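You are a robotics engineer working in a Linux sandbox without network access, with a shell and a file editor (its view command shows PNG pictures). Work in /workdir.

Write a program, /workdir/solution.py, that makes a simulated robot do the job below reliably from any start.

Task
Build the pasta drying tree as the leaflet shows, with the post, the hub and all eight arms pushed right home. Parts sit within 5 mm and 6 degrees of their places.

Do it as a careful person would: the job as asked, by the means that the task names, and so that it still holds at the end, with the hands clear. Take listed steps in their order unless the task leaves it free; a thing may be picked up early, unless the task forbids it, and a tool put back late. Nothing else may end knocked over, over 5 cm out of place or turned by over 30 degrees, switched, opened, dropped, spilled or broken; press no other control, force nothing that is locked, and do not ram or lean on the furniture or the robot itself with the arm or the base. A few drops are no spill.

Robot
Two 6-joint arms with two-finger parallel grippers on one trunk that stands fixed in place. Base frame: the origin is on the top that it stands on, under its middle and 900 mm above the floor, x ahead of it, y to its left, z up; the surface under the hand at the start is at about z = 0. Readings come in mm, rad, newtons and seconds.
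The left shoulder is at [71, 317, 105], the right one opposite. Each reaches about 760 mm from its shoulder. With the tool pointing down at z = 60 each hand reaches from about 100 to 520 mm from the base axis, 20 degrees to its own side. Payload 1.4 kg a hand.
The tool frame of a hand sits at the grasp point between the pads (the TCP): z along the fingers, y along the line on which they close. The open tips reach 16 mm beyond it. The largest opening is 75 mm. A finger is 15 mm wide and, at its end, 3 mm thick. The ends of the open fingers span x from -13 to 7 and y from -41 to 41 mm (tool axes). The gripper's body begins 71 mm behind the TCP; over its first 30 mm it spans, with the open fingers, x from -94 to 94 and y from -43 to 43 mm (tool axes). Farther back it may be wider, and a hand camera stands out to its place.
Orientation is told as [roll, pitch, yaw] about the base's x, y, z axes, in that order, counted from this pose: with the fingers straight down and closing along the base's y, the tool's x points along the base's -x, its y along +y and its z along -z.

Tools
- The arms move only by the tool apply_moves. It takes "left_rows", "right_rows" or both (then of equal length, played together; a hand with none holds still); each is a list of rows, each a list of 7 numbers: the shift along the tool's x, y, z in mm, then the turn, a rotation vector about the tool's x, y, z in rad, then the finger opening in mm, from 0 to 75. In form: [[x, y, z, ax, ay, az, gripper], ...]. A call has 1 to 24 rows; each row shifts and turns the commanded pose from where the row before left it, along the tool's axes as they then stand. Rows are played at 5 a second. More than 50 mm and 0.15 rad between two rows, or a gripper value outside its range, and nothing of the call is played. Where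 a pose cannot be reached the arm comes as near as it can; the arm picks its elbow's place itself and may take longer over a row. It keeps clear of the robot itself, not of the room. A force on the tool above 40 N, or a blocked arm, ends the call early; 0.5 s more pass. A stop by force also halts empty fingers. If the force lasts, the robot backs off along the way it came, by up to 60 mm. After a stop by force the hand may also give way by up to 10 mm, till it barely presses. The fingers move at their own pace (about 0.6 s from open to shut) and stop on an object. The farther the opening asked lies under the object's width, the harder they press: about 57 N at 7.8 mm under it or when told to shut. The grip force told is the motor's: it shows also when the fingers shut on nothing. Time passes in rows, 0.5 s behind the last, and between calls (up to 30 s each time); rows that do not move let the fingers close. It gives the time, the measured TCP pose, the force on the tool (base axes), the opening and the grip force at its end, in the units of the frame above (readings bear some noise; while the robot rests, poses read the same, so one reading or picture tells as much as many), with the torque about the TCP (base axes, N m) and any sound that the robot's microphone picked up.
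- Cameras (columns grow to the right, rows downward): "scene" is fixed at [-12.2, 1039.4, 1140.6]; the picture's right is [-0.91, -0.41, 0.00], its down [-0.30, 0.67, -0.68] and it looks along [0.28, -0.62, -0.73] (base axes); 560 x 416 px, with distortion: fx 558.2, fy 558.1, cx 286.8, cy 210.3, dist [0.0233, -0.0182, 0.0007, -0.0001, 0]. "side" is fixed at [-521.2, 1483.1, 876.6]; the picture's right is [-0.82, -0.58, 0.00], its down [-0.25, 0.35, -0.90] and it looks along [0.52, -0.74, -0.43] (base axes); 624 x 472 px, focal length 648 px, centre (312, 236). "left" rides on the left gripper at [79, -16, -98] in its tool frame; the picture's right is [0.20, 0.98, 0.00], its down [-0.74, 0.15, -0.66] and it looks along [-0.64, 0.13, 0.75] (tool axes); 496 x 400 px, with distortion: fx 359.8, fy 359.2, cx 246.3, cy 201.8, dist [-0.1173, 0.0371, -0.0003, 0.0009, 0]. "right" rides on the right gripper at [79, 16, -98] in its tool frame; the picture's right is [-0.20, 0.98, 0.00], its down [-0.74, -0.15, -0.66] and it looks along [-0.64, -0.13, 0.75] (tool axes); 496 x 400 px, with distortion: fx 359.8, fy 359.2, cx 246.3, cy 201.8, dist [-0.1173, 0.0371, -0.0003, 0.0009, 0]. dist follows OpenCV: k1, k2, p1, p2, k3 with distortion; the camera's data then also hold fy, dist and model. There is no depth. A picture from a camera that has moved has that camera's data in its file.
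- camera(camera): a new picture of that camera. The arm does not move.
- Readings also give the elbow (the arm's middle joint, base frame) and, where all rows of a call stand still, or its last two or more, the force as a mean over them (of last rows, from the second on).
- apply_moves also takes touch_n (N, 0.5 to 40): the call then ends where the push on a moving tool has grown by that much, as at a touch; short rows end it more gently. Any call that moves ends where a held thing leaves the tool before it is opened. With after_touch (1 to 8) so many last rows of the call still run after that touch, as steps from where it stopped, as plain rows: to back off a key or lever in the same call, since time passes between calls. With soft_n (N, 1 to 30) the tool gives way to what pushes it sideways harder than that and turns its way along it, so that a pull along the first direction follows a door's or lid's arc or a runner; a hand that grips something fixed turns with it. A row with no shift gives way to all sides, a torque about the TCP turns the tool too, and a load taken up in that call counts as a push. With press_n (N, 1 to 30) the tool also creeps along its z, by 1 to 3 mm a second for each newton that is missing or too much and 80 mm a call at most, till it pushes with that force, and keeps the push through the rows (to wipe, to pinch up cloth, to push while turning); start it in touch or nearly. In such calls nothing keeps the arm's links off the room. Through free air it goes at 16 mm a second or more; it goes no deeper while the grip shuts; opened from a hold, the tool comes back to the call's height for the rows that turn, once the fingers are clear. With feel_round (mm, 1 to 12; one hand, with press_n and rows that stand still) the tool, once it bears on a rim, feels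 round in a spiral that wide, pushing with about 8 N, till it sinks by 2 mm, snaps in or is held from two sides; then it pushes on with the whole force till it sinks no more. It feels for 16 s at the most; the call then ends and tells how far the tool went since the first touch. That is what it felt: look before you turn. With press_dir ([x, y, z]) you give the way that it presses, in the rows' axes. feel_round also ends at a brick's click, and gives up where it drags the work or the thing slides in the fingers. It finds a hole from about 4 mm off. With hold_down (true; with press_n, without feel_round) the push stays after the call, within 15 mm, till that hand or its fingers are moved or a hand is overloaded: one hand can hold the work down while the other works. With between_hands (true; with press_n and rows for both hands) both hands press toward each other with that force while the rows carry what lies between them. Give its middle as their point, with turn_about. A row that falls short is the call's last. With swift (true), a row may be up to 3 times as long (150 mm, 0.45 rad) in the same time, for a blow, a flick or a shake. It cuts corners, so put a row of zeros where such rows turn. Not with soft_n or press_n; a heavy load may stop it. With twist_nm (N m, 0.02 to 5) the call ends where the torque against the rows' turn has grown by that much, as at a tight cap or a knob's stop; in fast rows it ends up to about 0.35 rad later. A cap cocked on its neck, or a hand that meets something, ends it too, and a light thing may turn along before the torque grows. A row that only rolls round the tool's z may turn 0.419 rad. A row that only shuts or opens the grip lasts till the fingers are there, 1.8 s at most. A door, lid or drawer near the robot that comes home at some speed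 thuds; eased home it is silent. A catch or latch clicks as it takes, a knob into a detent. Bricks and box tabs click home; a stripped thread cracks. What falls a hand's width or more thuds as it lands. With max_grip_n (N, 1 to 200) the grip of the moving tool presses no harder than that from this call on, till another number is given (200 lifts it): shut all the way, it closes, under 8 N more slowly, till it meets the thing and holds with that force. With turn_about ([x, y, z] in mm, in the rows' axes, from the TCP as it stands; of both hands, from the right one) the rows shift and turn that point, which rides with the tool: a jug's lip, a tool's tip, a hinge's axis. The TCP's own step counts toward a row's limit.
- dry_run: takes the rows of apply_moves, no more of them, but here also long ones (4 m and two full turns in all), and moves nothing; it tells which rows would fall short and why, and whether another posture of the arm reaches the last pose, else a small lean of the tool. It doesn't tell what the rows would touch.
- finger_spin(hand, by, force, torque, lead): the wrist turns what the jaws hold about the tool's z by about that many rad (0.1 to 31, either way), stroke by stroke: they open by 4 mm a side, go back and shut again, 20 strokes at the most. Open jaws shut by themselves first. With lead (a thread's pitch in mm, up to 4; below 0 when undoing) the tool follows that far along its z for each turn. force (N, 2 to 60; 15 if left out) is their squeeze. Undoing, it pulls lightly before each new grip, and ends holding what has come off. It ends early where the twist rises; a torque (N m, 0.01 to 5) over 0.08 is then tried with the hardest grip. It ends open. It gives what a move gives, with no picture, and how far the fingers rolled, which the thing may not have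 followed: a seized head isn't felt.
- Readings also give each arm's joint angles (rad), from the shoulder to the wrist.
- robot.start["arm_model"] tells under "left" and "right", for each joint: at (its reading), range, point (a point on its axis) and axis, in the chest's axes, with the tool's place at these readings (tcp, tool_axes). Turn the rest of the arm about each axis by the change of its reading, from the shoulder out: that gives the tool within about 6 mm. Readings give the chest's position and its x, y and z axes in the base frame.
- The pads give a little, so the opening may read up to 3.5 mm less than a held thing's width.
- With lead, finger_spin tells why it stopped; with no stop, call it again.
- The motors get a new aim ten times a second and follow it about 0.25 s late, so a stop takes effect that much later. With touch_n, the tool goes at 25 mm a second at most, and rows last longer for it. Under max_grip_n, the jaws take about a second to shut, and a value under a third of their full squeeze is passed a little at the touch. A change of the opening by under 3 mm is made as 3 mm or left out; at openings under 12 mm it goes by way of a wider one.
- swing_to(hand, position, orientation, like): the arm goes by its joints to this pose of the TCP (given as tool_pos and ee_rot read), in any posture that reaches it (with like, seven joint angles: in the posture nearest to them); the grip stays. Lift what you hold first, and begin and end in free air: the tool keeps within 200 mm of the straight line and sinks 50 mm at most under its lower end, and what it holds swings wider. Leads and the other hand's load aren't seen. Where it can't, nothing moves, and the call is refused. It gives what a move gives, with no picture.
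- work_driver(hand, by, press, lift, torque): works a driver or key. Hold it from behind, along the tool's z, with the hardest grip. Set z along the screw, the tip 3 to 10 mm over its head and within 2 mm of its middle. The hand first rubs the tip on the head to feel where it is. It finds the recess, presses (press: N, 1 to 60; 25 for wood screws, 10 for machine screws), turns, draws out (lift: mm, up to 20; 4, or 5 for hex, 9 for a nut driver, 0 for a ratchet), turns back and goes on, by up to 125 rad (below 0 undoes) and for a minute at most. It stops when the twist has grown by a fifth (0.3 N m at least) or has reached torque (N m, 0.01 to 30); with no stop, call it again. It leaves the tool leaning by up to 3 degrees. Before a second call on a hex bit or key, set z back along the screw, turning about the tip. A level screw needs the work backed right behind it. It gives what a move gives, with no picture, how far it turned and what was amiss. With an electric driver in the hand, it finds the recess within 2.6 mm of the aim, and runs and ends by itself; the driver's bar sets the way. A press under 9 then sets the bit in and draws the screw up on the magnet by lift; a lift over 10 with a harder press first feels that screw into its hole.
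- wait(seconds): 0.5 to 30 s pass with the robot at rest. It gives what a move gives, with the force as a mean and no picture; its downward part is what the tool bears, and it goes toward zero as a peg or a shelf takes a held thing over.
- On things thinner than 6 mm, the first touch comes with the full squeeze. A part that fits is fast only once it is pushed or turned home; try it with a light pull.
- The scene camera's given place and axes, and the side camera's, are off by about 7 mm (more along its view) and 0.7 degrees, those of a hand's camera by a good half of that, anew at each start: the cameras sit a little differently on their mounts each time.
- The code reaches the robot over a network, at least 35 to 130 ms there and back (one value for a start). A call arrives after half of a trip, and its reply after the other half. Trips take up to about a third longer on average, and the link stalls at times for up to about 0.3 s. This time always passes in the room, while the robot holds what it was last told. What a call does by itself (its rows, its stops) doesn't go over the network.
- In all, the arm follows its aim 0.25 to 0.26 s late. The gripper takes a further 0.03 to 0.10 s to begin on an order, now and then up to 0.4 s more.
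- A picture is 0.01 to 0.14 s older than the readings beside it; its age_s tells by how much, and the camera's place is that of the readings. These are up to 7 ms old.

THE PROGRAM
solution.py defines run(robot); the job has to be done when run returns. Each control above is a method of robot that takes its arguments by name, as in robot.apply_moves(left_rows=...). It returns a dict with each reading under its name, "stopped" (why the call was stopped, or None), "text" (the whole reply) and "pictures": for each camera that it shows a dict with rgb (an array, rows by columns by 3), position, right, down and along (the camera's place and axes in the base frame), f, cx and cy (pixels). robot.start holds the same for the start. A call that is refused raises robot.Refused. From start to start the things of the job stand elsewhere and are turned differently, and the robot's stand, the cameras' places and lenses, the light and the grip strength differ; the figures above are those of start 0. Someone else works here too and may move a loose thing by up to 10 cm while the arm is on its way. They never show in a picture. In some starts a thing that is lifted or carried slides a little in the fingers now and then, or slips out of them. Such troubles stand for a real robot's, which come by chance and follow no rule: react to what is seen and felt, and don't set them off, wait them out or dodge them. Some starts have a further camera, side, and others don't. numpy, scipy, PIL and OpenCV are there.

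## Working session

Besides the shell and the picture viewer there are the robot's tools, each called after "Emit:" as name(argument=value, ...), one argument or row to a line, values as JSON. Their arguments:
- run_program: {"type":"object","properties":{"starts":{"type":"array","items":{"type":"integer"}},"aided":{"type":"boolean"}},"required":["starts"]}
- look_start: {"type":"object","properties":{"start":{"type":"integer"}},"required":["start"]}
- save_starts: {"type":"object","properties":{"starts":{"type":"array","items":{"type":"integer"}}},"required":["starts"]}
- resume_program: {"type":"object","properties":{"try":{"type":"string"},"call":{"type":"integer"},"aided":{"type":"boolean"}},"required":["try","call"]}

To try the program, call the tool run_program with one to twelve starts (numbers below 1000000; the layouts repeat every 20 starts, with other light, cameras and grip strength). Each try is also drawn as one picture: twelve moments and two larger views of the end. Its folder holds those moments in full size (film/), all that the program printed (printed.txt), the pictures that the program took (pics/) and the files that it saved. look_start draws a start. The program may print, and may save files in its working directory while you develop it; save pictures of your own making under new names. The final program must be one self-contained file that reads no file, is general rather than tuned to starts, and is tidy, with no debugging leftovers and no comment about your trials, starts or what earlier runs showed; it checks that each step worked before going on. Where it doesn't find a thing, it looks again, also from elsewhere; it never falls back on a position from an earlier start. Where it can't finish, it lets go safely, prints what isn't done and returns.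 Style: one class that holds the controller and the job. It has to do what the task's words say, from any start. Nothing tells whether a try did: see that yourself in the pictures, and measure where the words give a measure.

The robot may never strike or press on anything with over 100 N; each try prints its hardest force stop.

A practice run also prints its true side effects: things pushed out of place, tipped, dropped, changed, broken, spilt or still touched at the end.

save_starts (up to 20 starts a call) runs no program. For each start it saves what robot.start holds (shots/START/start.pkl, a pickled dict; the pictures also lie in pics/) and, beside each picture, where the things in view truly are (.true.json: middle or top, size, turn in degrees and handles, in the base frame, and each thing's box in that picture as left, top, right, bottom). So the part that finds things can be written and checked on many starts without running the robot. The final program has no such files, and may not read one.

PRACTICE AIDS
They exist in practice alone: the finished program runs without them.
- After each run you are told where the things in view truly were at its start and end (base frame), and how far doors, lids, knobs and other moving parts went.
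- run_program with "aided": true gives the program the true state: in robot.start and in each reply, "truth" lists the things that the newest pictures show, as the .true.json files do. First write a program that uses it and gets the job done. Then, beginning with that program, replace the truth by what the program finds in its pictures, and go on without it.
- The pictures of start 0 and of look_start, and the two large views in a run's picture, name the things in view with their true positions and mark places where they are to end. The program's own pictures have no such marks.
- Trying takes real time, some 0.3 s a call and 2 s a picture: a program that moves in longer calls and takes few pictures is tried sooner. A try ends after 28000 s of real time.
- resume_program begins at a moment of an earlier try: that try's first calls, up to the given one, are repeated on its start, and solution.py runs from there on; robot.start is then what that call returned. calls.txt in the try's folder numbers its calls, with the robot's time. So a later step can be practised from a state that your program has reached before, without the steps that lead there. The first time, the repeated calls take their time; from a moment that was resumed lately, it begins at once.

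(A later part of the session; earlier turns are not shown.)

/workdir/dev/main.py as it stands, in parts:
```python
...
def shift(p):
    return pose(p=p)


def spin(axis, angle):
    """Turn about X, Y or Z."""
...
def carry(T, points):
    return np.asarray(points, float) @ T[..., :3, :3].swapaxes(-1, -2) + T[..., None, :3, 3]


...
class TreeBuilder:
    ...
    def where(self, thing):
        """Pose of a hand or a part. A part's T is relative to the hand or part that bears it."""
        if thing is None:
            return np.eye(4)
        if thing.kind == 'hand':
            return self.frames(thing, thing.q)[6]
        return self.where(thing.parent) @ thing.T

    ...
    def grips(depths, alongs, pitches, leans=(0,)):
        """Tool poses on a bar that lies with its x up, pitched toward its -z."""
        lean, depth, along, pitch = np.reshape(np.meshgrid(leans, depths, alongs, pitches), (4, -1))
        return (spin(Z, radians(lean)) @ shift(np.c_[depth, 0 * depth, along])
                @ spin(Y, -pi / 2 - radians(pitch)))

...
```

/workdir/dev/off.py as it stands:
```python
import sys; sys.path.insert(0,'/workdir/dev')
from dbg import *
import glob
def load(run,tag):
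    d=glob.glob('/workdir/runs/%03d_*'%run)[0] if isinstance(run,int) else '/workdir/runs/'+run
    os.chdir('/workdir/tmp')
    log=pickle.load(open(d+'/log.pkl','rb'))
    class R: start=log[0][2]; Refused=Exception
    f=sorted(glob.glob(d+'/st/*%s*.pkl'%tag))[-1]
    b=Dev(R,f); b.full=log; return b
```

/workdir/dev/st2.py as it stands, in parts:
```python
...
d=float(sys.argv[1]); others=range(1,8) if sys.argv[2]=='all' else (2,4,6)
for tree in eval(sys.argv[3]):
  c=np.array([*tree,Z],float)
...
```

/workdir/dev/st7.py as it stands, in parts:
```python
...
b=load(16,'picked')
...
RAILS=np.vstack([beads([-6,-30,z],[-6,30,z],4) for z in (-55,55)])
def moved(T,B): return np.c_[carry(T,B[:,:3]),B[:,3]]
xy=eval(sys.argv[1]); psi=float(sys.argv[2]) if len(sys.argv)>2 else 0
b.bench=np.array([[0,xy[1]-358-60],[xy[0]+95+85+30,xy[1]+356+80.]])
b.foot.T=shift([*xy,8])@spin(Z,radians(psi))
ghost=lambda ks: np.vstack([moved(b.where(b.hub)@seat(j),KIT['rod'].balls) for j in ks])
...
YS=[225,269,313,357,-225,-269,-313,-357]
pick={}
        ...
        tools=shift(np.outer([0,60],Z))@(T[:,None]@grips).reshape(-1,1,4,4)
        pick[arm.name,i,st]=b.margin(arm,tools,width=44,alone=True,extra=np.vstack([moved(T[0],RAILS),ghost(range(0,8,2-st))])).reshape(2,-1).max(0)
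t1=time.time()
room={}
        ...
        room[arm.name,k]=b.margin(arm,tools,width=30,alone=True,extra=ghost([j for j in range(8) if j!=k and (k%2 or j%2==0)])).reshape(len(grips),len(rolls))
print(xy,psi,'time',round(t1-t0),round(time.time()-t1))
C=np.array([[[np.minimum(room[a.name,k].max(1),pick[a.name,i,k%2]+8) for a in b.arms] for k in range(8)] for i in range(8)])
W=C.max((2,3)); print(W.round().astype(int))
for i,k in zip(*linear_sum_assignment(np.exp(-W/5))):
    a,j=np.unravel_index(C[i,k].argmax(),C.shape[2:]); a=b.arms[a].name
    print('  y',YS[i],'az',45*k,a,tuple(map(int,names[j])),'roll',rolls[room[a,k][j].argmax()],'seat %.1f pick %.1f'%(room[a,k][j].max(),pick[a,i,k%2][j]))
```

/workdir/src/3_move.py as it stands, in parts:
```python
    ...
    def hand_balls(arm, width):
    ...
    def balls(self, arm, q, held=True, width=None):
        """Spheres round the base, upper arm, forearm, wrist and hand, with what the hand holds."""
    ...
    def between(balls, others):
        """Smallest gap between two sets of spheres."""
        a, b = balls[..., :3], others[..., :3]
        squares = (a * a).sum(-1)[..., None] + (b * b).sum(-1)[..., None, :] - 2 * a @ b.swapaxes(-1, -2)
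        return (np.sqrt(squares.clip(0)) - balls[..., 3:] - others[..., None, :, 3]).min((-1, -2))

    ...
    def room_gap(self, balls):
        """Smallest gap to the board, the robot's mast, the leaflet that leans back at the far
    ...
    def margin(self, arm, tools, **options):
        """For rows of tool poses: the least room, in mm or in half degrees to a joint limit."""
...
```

```bash
cd /workdir; export OMP_NUM_THREADS=1; python - <<'E'
s=open('dev/st7.py').read()
s=s.replace("b.foot.T=shift([*xy,8])","d=eval(sys.argv[3]); b.foot.T=shift([xy[0]+d[0],xy[1]+d[1],8])")
s=s.replace("""        pick[arm.name,i,st]=b.margin(arm,tools,width=44,alone=True,extra=np.vstack([moved(T[0],RAILS),ghost(range(0,8,2-st))])).reshape(2,-1).max(0)""",
"""        hb=b.hand_balls(arm,44); H=np.concatenate([carry(tools[:,0],hb[:,:3]),np.broadcast_to(hb[:,3:],(len(tools),len(hb),1))],-1)
        pick[arm.name,i,st]=np.where(b.between(H,moved(T[0],RAILS))>1,b.margin(arm,tools,width=44,alone=True,extra=ghost(range(0,8,2-st))),-20).reshape(2,-1).max(0)""")
s=s.replace("pick[a.name,i,k%2]+8","pick[a.name,i,k%2]").replace("print(xy,psi,'time',round(t1-t0),round(time.time()-t1))","").replace("; print(W.round().astype(int))","; t=''")
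s=s[:s.index("    print('  y'")]+"    t+=' %d:%s%d %2.0f/%2.0f'%(YS[i],a[0],45*k,room[a,k][j].max(),pick[a,i,k%2][j])\nprint(xy,'%3d'%psi,'%-10s'%(d,),t)\n"
s=s.replace("sys.argv[3]","D").replace("xy=eval(sys.argv[1]); psi=float(sys.argv[2]) if len(sys.argv)>2 else 0","")
a,c=s.split("b.bench=np.array")
s=a+"def go(xy,psi,D):\n"+''.join('  '+l+'\n' for l in ("b.bench=np.array"+c).splitlines())
s+="""
for xy in eval(sys.argv[1]):
  for psi,D in eval(sys.argv[2]): go(xy,psi,str(D))
"""
open('dev/st8.py','w').write(s)
E
O="[(p,d) for d in ((0,0),(0,-42),(30,-30),(42,0)) for p in (-22,0,22)]"
python dev/st8.py "[(325,170),(325,220)]" "$O" > tmp/o1.txt & python dev/st8.py "[(325,270),(275,270)]" "$O" > tmp/o9.txt; wait; cat tmp/o1.txt tmp/o9.txt
```

```text
(325, 170) -22 (0, 0)      225:l90 19/15 269:l135 21/18 313:l225 19/17 357:l45 12/12 -225:r270 42/18 -269:r315 43/18 -313:r0 21/17 -357:r180 31/11
(325, 170)   0 (0, 0)      225:l180 36/17 269:l90 19/17 313:l135 18/18 357:l45 12/12 -225:r270 32/17 -269:r315 18/18 -313:r225 31/18 -357:r0 20/11
(325, 170)  22 (0, 0)      225:l0 16/15 269:l180 23/18 313:l90 19/18 357:l45 12/12 -225:r135 12/15 -269:r270 68/18 -313:r225 41/18 -357:r315 12/10
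(325, 170) -22 (0, -42)    225:l90 18/16 269:l180 19/18 313:l135 26/18 357:l45 12/12 -225:r0 18/17 -269:r270 49/18 -313:r315 43/18 -357:r225 12/11
(325, 170)   0 (0, -42)    225:l135 21/18 269:l90 25/18 313:l180 58/18 357:l45 12/12 -225:r0 16/15 -269:r225 30/17 -313:r270 80/18 -357:r315 11/11
(325, 170)  22 (0, -42)    225:l0 16/15 269:l135 21/18 313:l90 55/18 357:l45 12/12 -225:r315 17/12 -269:r225 43/18 -313:r270 59/18 -357:r180 34/11
(325, 170) -22 (30, -30)   225:l90 19/16 269:l225 25/18 313:l135 26/18 357:l45 12/12 -225:r0 20/17 -269:r270 61/18 -313:r315 38/18 -357:r180 34/11
(325, 170)   0 (30, -30)   225:l90 22/18 269:l180 61/18 313:l135 26/18 357:l45 12/12 -225:r0 20/14 -269:r270 42/16 -313:r225 46/18 -357:r315 12/11
(325, 170)  22 (30, -30)   225:l0 16/15 269:l135 22/18 313:l90 49/18 357:l45 12/12 -225:r270 57/18 -269:r225 45/18 -313:r180 29/18 -357:r315 12/10
(325, 170) -22 (42, 0)     225:l90 17/16 269:l180 18/18 313:l135 26/18 357:l45 12/12 -225:r315 31/18 -269:r270 61/18 -313:r225 20/18 -357:r0 26/11
(325, 170)   0 (42, 0)     225:l135 32/18 269:l90 22/18 313:l180 59/18 357:l45 12/12 -225:r315 17/15 -269:r225 44/18 -313:r270 80/18 -357:r0 21/11
(325, 170)  22 (42, 0)     225:l0 27/15 269:l135 18/18 313:l90 32/18 357:l45 12/12 -225:r315  9/15 -269:r180 22/18 -313:r225 43/18 -357:r270 34/11
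(325, 220) -22 (0, 0)      225:l270 12/12 269:l90 27/15 313:l135 17/16 357:l45  9/ 6 -225:r0 19/18 -269:r225 18/18 -313:r315 43/18 -357:r180 21/11
(325, 220)   0 (0, 0)      225:l180  5/ 9 269:l135 21/18 313:l90 20/16 357:l45 12/ 7 -225:r270 32/17 -269:r225 37/18 -313:r315 17/18 -357:r0 23/11
(325, 220)  22 (0, 0)      225:l0 16/15 269:l45 21/15 313:l90 26/17 357:l135  6/ 7 -225:r315  9/11 -269:r180 31/18 -313:r225 29/18 -357:r270 24/11
(325, 220) -22 (0, -42)    225:l90 16/15 269:l135 19/18 313:l225 17/18 357:l45 12/ 7 -225:r0 27/17 -269:r270 42/18 -313:r315 43/18 -357:r180 31/11
(325, 220)   0 (0, -42)    225:l135 20/18 269:l90 22/17 313:l180 32/18 357:l45 12/ 7 -225:r0 22/15 -269:r225 22/17 -313:r270 68/18 -357:r315 12/11
(325, 220)  22 (0, -42)    225:l45 18/15 269:l90 26/18 313:l0 16/15 357:l135  8/ 7 -225:l180 24/17 -269:r270 70/18 -313:r225 41/18 -357:r315 12/11
(325, 220) -22 (30, -30)   225:l90 19/15 269:l135 21/18 313:l225 23/18 357:l45 12/ 7 -225:r0 24/17 -269:r315 37/18 -313:r270 52/18 -357:r180 31/11
(325, 220)   0 (30, -30)   225:l90 22/17 269:l180 26/18 313:l135 27/18 357:l45 12/ 7 -225:r0 14/15 -269:r270 42/16 -313:r225 43/18 -357:r315 12/11
(325, 220)  22 (30, -30)   225:l45 21/15 269:l90 23/18 313:l0 16/15 357:l135 14/ 7 -225:r180 28/18 -269:r315  9/ 7 -313:r225 43/18 -357:r270 31/11
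(325, 220) -22 (42, 0)     225:l90 17/15 269:l180 19/18 313:l135 19/18 357:l45 12/ 7 -225:r270 45/18 -269:r315 26/18 -313:r225 43/18 -357:r0 23/11
(325, 220)   0 (42, 0)     225:l180 22/18 269:l90 18/17 313:l135 26/18 357:l45 12/ 7 -225:r0 15/15 -269:r225 43/18 -313:r270 80/18 -357:r315 12/11
(325, 220)  22 (42, 0)     225:l0 28/13 269:l135 20/18 313:l90 24/18 357:l45 12/ 7 -225:r315  9/11 -269:r180 53/18 -313:r225 43/18 -357:r270 21/11
(325, 270) -22 (0, 0)      225:l180  8/ 5 269:l135 10/ 8 313:l45  8/ 6 357:l90  4/ 3 -225:r270 48/18 -269:r225 21/18 -313:r315 26/18 -357:r0 23/11
(325, 270)   0 (0, 0)      225:l45  6/-2 269:l135 16/16 313:l90 19/15 357:l0  4/ 3 -225:r180 22/16 -269:r270 44/18 -313:r225 38/18 -357:r315 12/11
(325, 270)  22 (0, 0)      225:l0 16/15 269:l90 16/15 313:l45 21/13 357:l135 13/ 3 -225:r225  8/18 -269:r180 23/18 -313:r270 79/18 -357:r315  5/11
(325, 270) -22 (0, -42)    225:l90 26/15 269:l135 16/15 313:l225 19/18 357:l45  5/ 3 -225:r0 24/18 -269:r270 49/18 -313:r315 43/18 -357:r180 21/11
(325, 270)   0 (0, -42)    225:l135 21/18 269:l270 15/15 313:l90 22/16 357:l45 12/ 3 -225:r0 22/15 -269:r180 20/17 -313:r225 31/18 -357:r315 12/11
(325, 270)  22 (0, -42)    225:l0 16/15 269:l45 21/15 313:l90 18/17 357:l135  7/ 3 -225:l180 22/16 -269:r270 78/18 -313:r225 26/18 -357:r315  8/11
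(325, 270) -22 (30, -30)   225:l180 17/18 269:l90 16/15 313:l135 17/17 357:l45  8/ 3 -225:r270 21/17 -269:r315 21/18 -313:r225 36/18 -357:r0 23/11
(325, 270)   0 (30, -30)   225:l135 25/18 269:l0 16/15 313:l90 20/16 357:l45 12/ 3 -225:r180 16/ 8 -269:r270 42/16 -313:r225 43/18 -357:r315 11/11
(325, 270)  22 (30, -30)   225:l0 29/14 269:l45 21/15 313:l135 19/18 357:l315  5/ 3 -225:r270 72/18 -269:l90 23/18 -313:r225 35/18 -357:r180 21/11
(325, 270) -22 (42, 0)     225:l90 14/13 269:l180 22/18 313:l135 19/16 357:l45  5/ 2 -225:r270 34/18 -269:r315 26/18 -313:r225 26/18 -357:r0 23/11
(325, 270)   0 (42, 0)     225:l180 14/11 269:l90 19/16 313:l135 25/18 357:l45 12/ 3 -225:r270 23/14 -269:r225 26/18 -313:l0 14/15 -357:r315 12/11
(325, 270)  22 (42, 0)     225:l0 18/ 6 269:l135 20/18 313:l315 12/15 357:l45 12/ 3 -225:l90 25/18 -269:r225 26/18 -313:r180 48/18 -357:r270 21/11
(275, 270) -22 (0, 0)      225:l135 11/-2 269:l270 11/ 5 313:l90 26/15 357:l45 -2/-0 -225:r315 43/18 -269:r225 14/15 -313:r0 20/18 -357:r180  3/11
(275, 270)   0 (0, 0)      225:l90 37/15 269:l270 30/ 7 313:l0  9/13 357:l45  1/-1 -225:r180 16/15 -269:r225 25/18 -313:r315 21/18 -357:r135 -1/11
(275, 270)  22 (0, 0)      225:l90 25/15 269:l0 16/15 313:l45 21/ 7 357:l315 -1/-1 -225:r225 29/18 -269:r270 80/18 -313:r180 21/17 -357:r135 -0/11
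(275, 270) -22 (0, -42)    225:l90 30/15 269:l45  6/ 6 313:l270 15/15 357:l135  2/-1 -225:r0 19/18 -269:r180 13/15 -313:r315 43/18 -357:r225 17/11
(275, 270)   0 (0, -42)    225:l135 12/ 5 269:l90 16/15 313:l0 16/15 357:l45 12/-0 -225:r180 17/15 -269:r270 42/17 -313:r225 19/18 -357:r315 12/11
(275, 270)  22 (0, -42)    225:l90 17/16 269:l45 17/15 313:l180 22/16 357:l0  4/-1 -225:r270 80/10 -269:r315 12/15 -313:r225 40/18 -357:r135 -0/11
(275, 270) -22 (30, -30)   225:l90 43/14 269:l270 27/14 313:l135 13/15 357:l45  0/-1 -225:r0 25/17 -269:r225 24/18 -313:r315 43/18 -357:r180 11/11
(275, 270)   0 (30, -30)   225:l135 17/17 269:l90 20/15 313:l270 15/15 357:l45 12/-0 -225:r180 24/15 -269:r0 19/16 -313:r225 20/18 -357:r315 12/11
(275, 270)  22 (30, -30)   225:l0 16/15 269:l90 20/16 313:l45 21/15 357:l135  1/-1 -225:r180 20/18 -269:r270 72/18 -313:r225 26/18 -357:r315  8/11
(275, 270) -22 (42, 0)     225:l180  9/15 269:l225 15/10 313:l135 12/12 357:l45 -1/-1 -225:l90 26/11 -269:r315 26/18 -313:r270 49/18 -357:r0 24/11
(275, 270)   0 (42, 0)     225:l135 16/ 5 269:l90 24/15 313:l270 15/15 357:l45 15/-1 -225:r180 16/15 -269:r315 17/18 -313:r225 32/18 -357:r0 19/11
(275, 270)  22 (42, 0)     225:l0 26/15 269:l90 26/15 313:l45 19/ 9 357:l135 10/-1 -225:r315  9/12 -269:r225 15/18 -313:r270 60/18 -357:r180 18/11
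```

```bash
cd /workdir; export OMP_NUM_THREADS=1; cat > tmp/a.py <<'E'
import sys; sys.path.insert(0,'/workdir/dev')
from off import *
b=load(16,'picked')
for a in b.arms: a.held=None; a.errors=USUAL_ERRORS.copy()
for p in b.parts: p.T=None; p.parent=None
xy=(275,270); b.bench=np.array([[0,xy[1]-358-60],[xy[0]+95+85+30,xy[1]+356+80.]])
arm=b.left
T=shift([370,627,24])@spin(Y,-pi/2)@spin(X,pi)
for p in (-15,0,15,30,45):
  for TT in (T,T@spin(X,0)@spin(Z,0)@spin(X,pi)):
    G=TT@b.grips([5],[0],[p])[0]; q=b.aim(arm,G)
    B=b.balls(arm,q,width=44)
    print(p,G[:3,2],np.degrees(q).round(),'room',[round(float(b.room_gap(x)),1) for x in B[2:]],'self',b.between(np.vstack(B[3:]),np.vstack(B[:2])).round(1))
print(np.degrees(arm.limits).round())
E
python tmp/a.py; python - <<'E'
import json,glob
for s in (0,3,8,9,12,14):
    th={}
    for f in glob.glob(f'/workdir/shots/{s}/pics/*.true.json'):
        for t in json.load(open(f))['things']: th[t['name']+str(t['centre'])]=t
    print(s,[(t['name'],t['centre'],t.get('size')) for t in th.values() if t['centre'][1]>480 and 'arm' not in t['name']])
E
```

```text
-15 [ 0.26 -0.   -0.97] [  55.  -61.   80.   61.  -13. -125.] room [54.2, -8.6, 14.9] self 178.5
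-15 [-0.26  0.   -0.97] [ 40. -16.  -0. 118.  10.  39.] room [-6.9, -45.2, 4.0] self 80.4
0 [ 0. -0. -1.] [  51.  -55.   66.   78.   -0. -129.] room [45.0, -6.1, 12.0] self 178.5
0 [-0.  0. -1.] [ 43. -38.  36.  91.   0.  43.] room [37.0, -11.5, 14.5] self 154.5
15 [-0.26  0.   -0.97] [  46.  -44.   46.   98.   11. -134.] room [39.7, -2.2, -12.5] self 176.0
15 [ 0.26 -0.   -0.97] [ 47. -51.  59.  71. -11.  46.] room [54.7, -2.3, 14.9] self 178.5
30 [-0.5   0.   -0.87] [  43.  -18.   -0.  131.   20. -141.] room [14.7, -9.0, -29.4] self 93.8
30 [ 0.5  -0.   -0.87] [ 51. -60.  75.  54. -23.  47.] room [64.6, -3.3, 16.0] self 178.5
45 [-0.71  0.   -0.71] [  39.  -14.   -0.  142.   27. -150.] room [-11.4, -21.1, -8.9] self 71.2
45 [ 0.71 -0.   -0.71] [ 56. -66.  89.  36. -36.  46.] room [75.0, -2.6, 17.7] self 178.5
[[-173. -178.    8.  -74.  -88. -118.]
 [ 148.   28.  161.  102.   88.  118.]]
0 [('bean cup', [289.0, 799.0, 35.0], [109.0, 64.0, 70.0])]
3 [('bean cup', [289.0, 849.0, 35.0], [109.0, 64.0, 70.0])]
8 [('bean cup', [239.0, 849.0, 35.0], [109.0, 64.0, 70.0])]
9 []
12 [('bean cup', [239.0, 849.0, 35.0], [109.0, 64.0, 70.0])]
14 []
```

```bash
cd /workdir; python - <<'E'
import json,glob,collections,numpy as np
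A=collections.defaultdict(set)
for s in range(20):
    th={}
    for f in glob.glob(f'/workdir/shots/{s}/pics/*.true.json'):
        for t in json.load(open(f))['things']: th[t['name']+str(t['centre'])]=t
    p=[t for t in th.values() if t['name'].endswith('post')][0]; f=np.array(p['centre'])+[-35,150,-20]
    for t in th.values():
        if 'arm' not in t['name'] and 'size' in t: A[t['name']].add((tuple((np.array(t['centre'])-f).astype(int).tolist()),tuple(map(int,t['size'])),int(t['yaw'])))
for k,v in A.items(): print(k,sorted(v))
E
```

```text
drying tree post [((35, -150, 20), (24, 24, 260), -90)]
drying tree hub [((62, 154, 38), (78, 78, 60), -157), ((91, 151, 38), (78, 78, 60), -34), ((103, 151, 38), (78, 78, 60), -80), ((115, 145, 38), (78, 78, 60), -90), ((129, 146, 38), (78, 78, 60), 28), ((138, 104, 38), (78, 78, 60), 91), ((139, 146, 38), (78, 78, 60), 160), ((139, 148, 38), (78, 78, 60), -102), ((143, 135, 38), (78, 78, 60), 105), ((143, 160, 38), (78, 78, 60), -171), ((148, 103, 38), (78, 78, 60), 41), ((149, 129, 38), (78, 78, 60), -21), ((157, 159, 38), (78, 78, 60), -12), ((160, 106, 38), (78, 78, 60), 10), ((164, 117, 38), (78, 78, 60), 93)]
pasta dough piece [((-5, -580, 8), (85, 70, 16), 100)]
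salad spinner [((344, -440, 70), (256, 273, 140), -90)]
bean cup [((-36, 579, 35), (109, 64, 70), 120)]
green pastry board [((40, 0, 12), (780, 320, 23), -90)]
drying tree foot [((0, 0, 21), (160, 160, 26), -90)]
drying tree leaflet [((315, 80, 133), (420, 193, 265), -90)]
```

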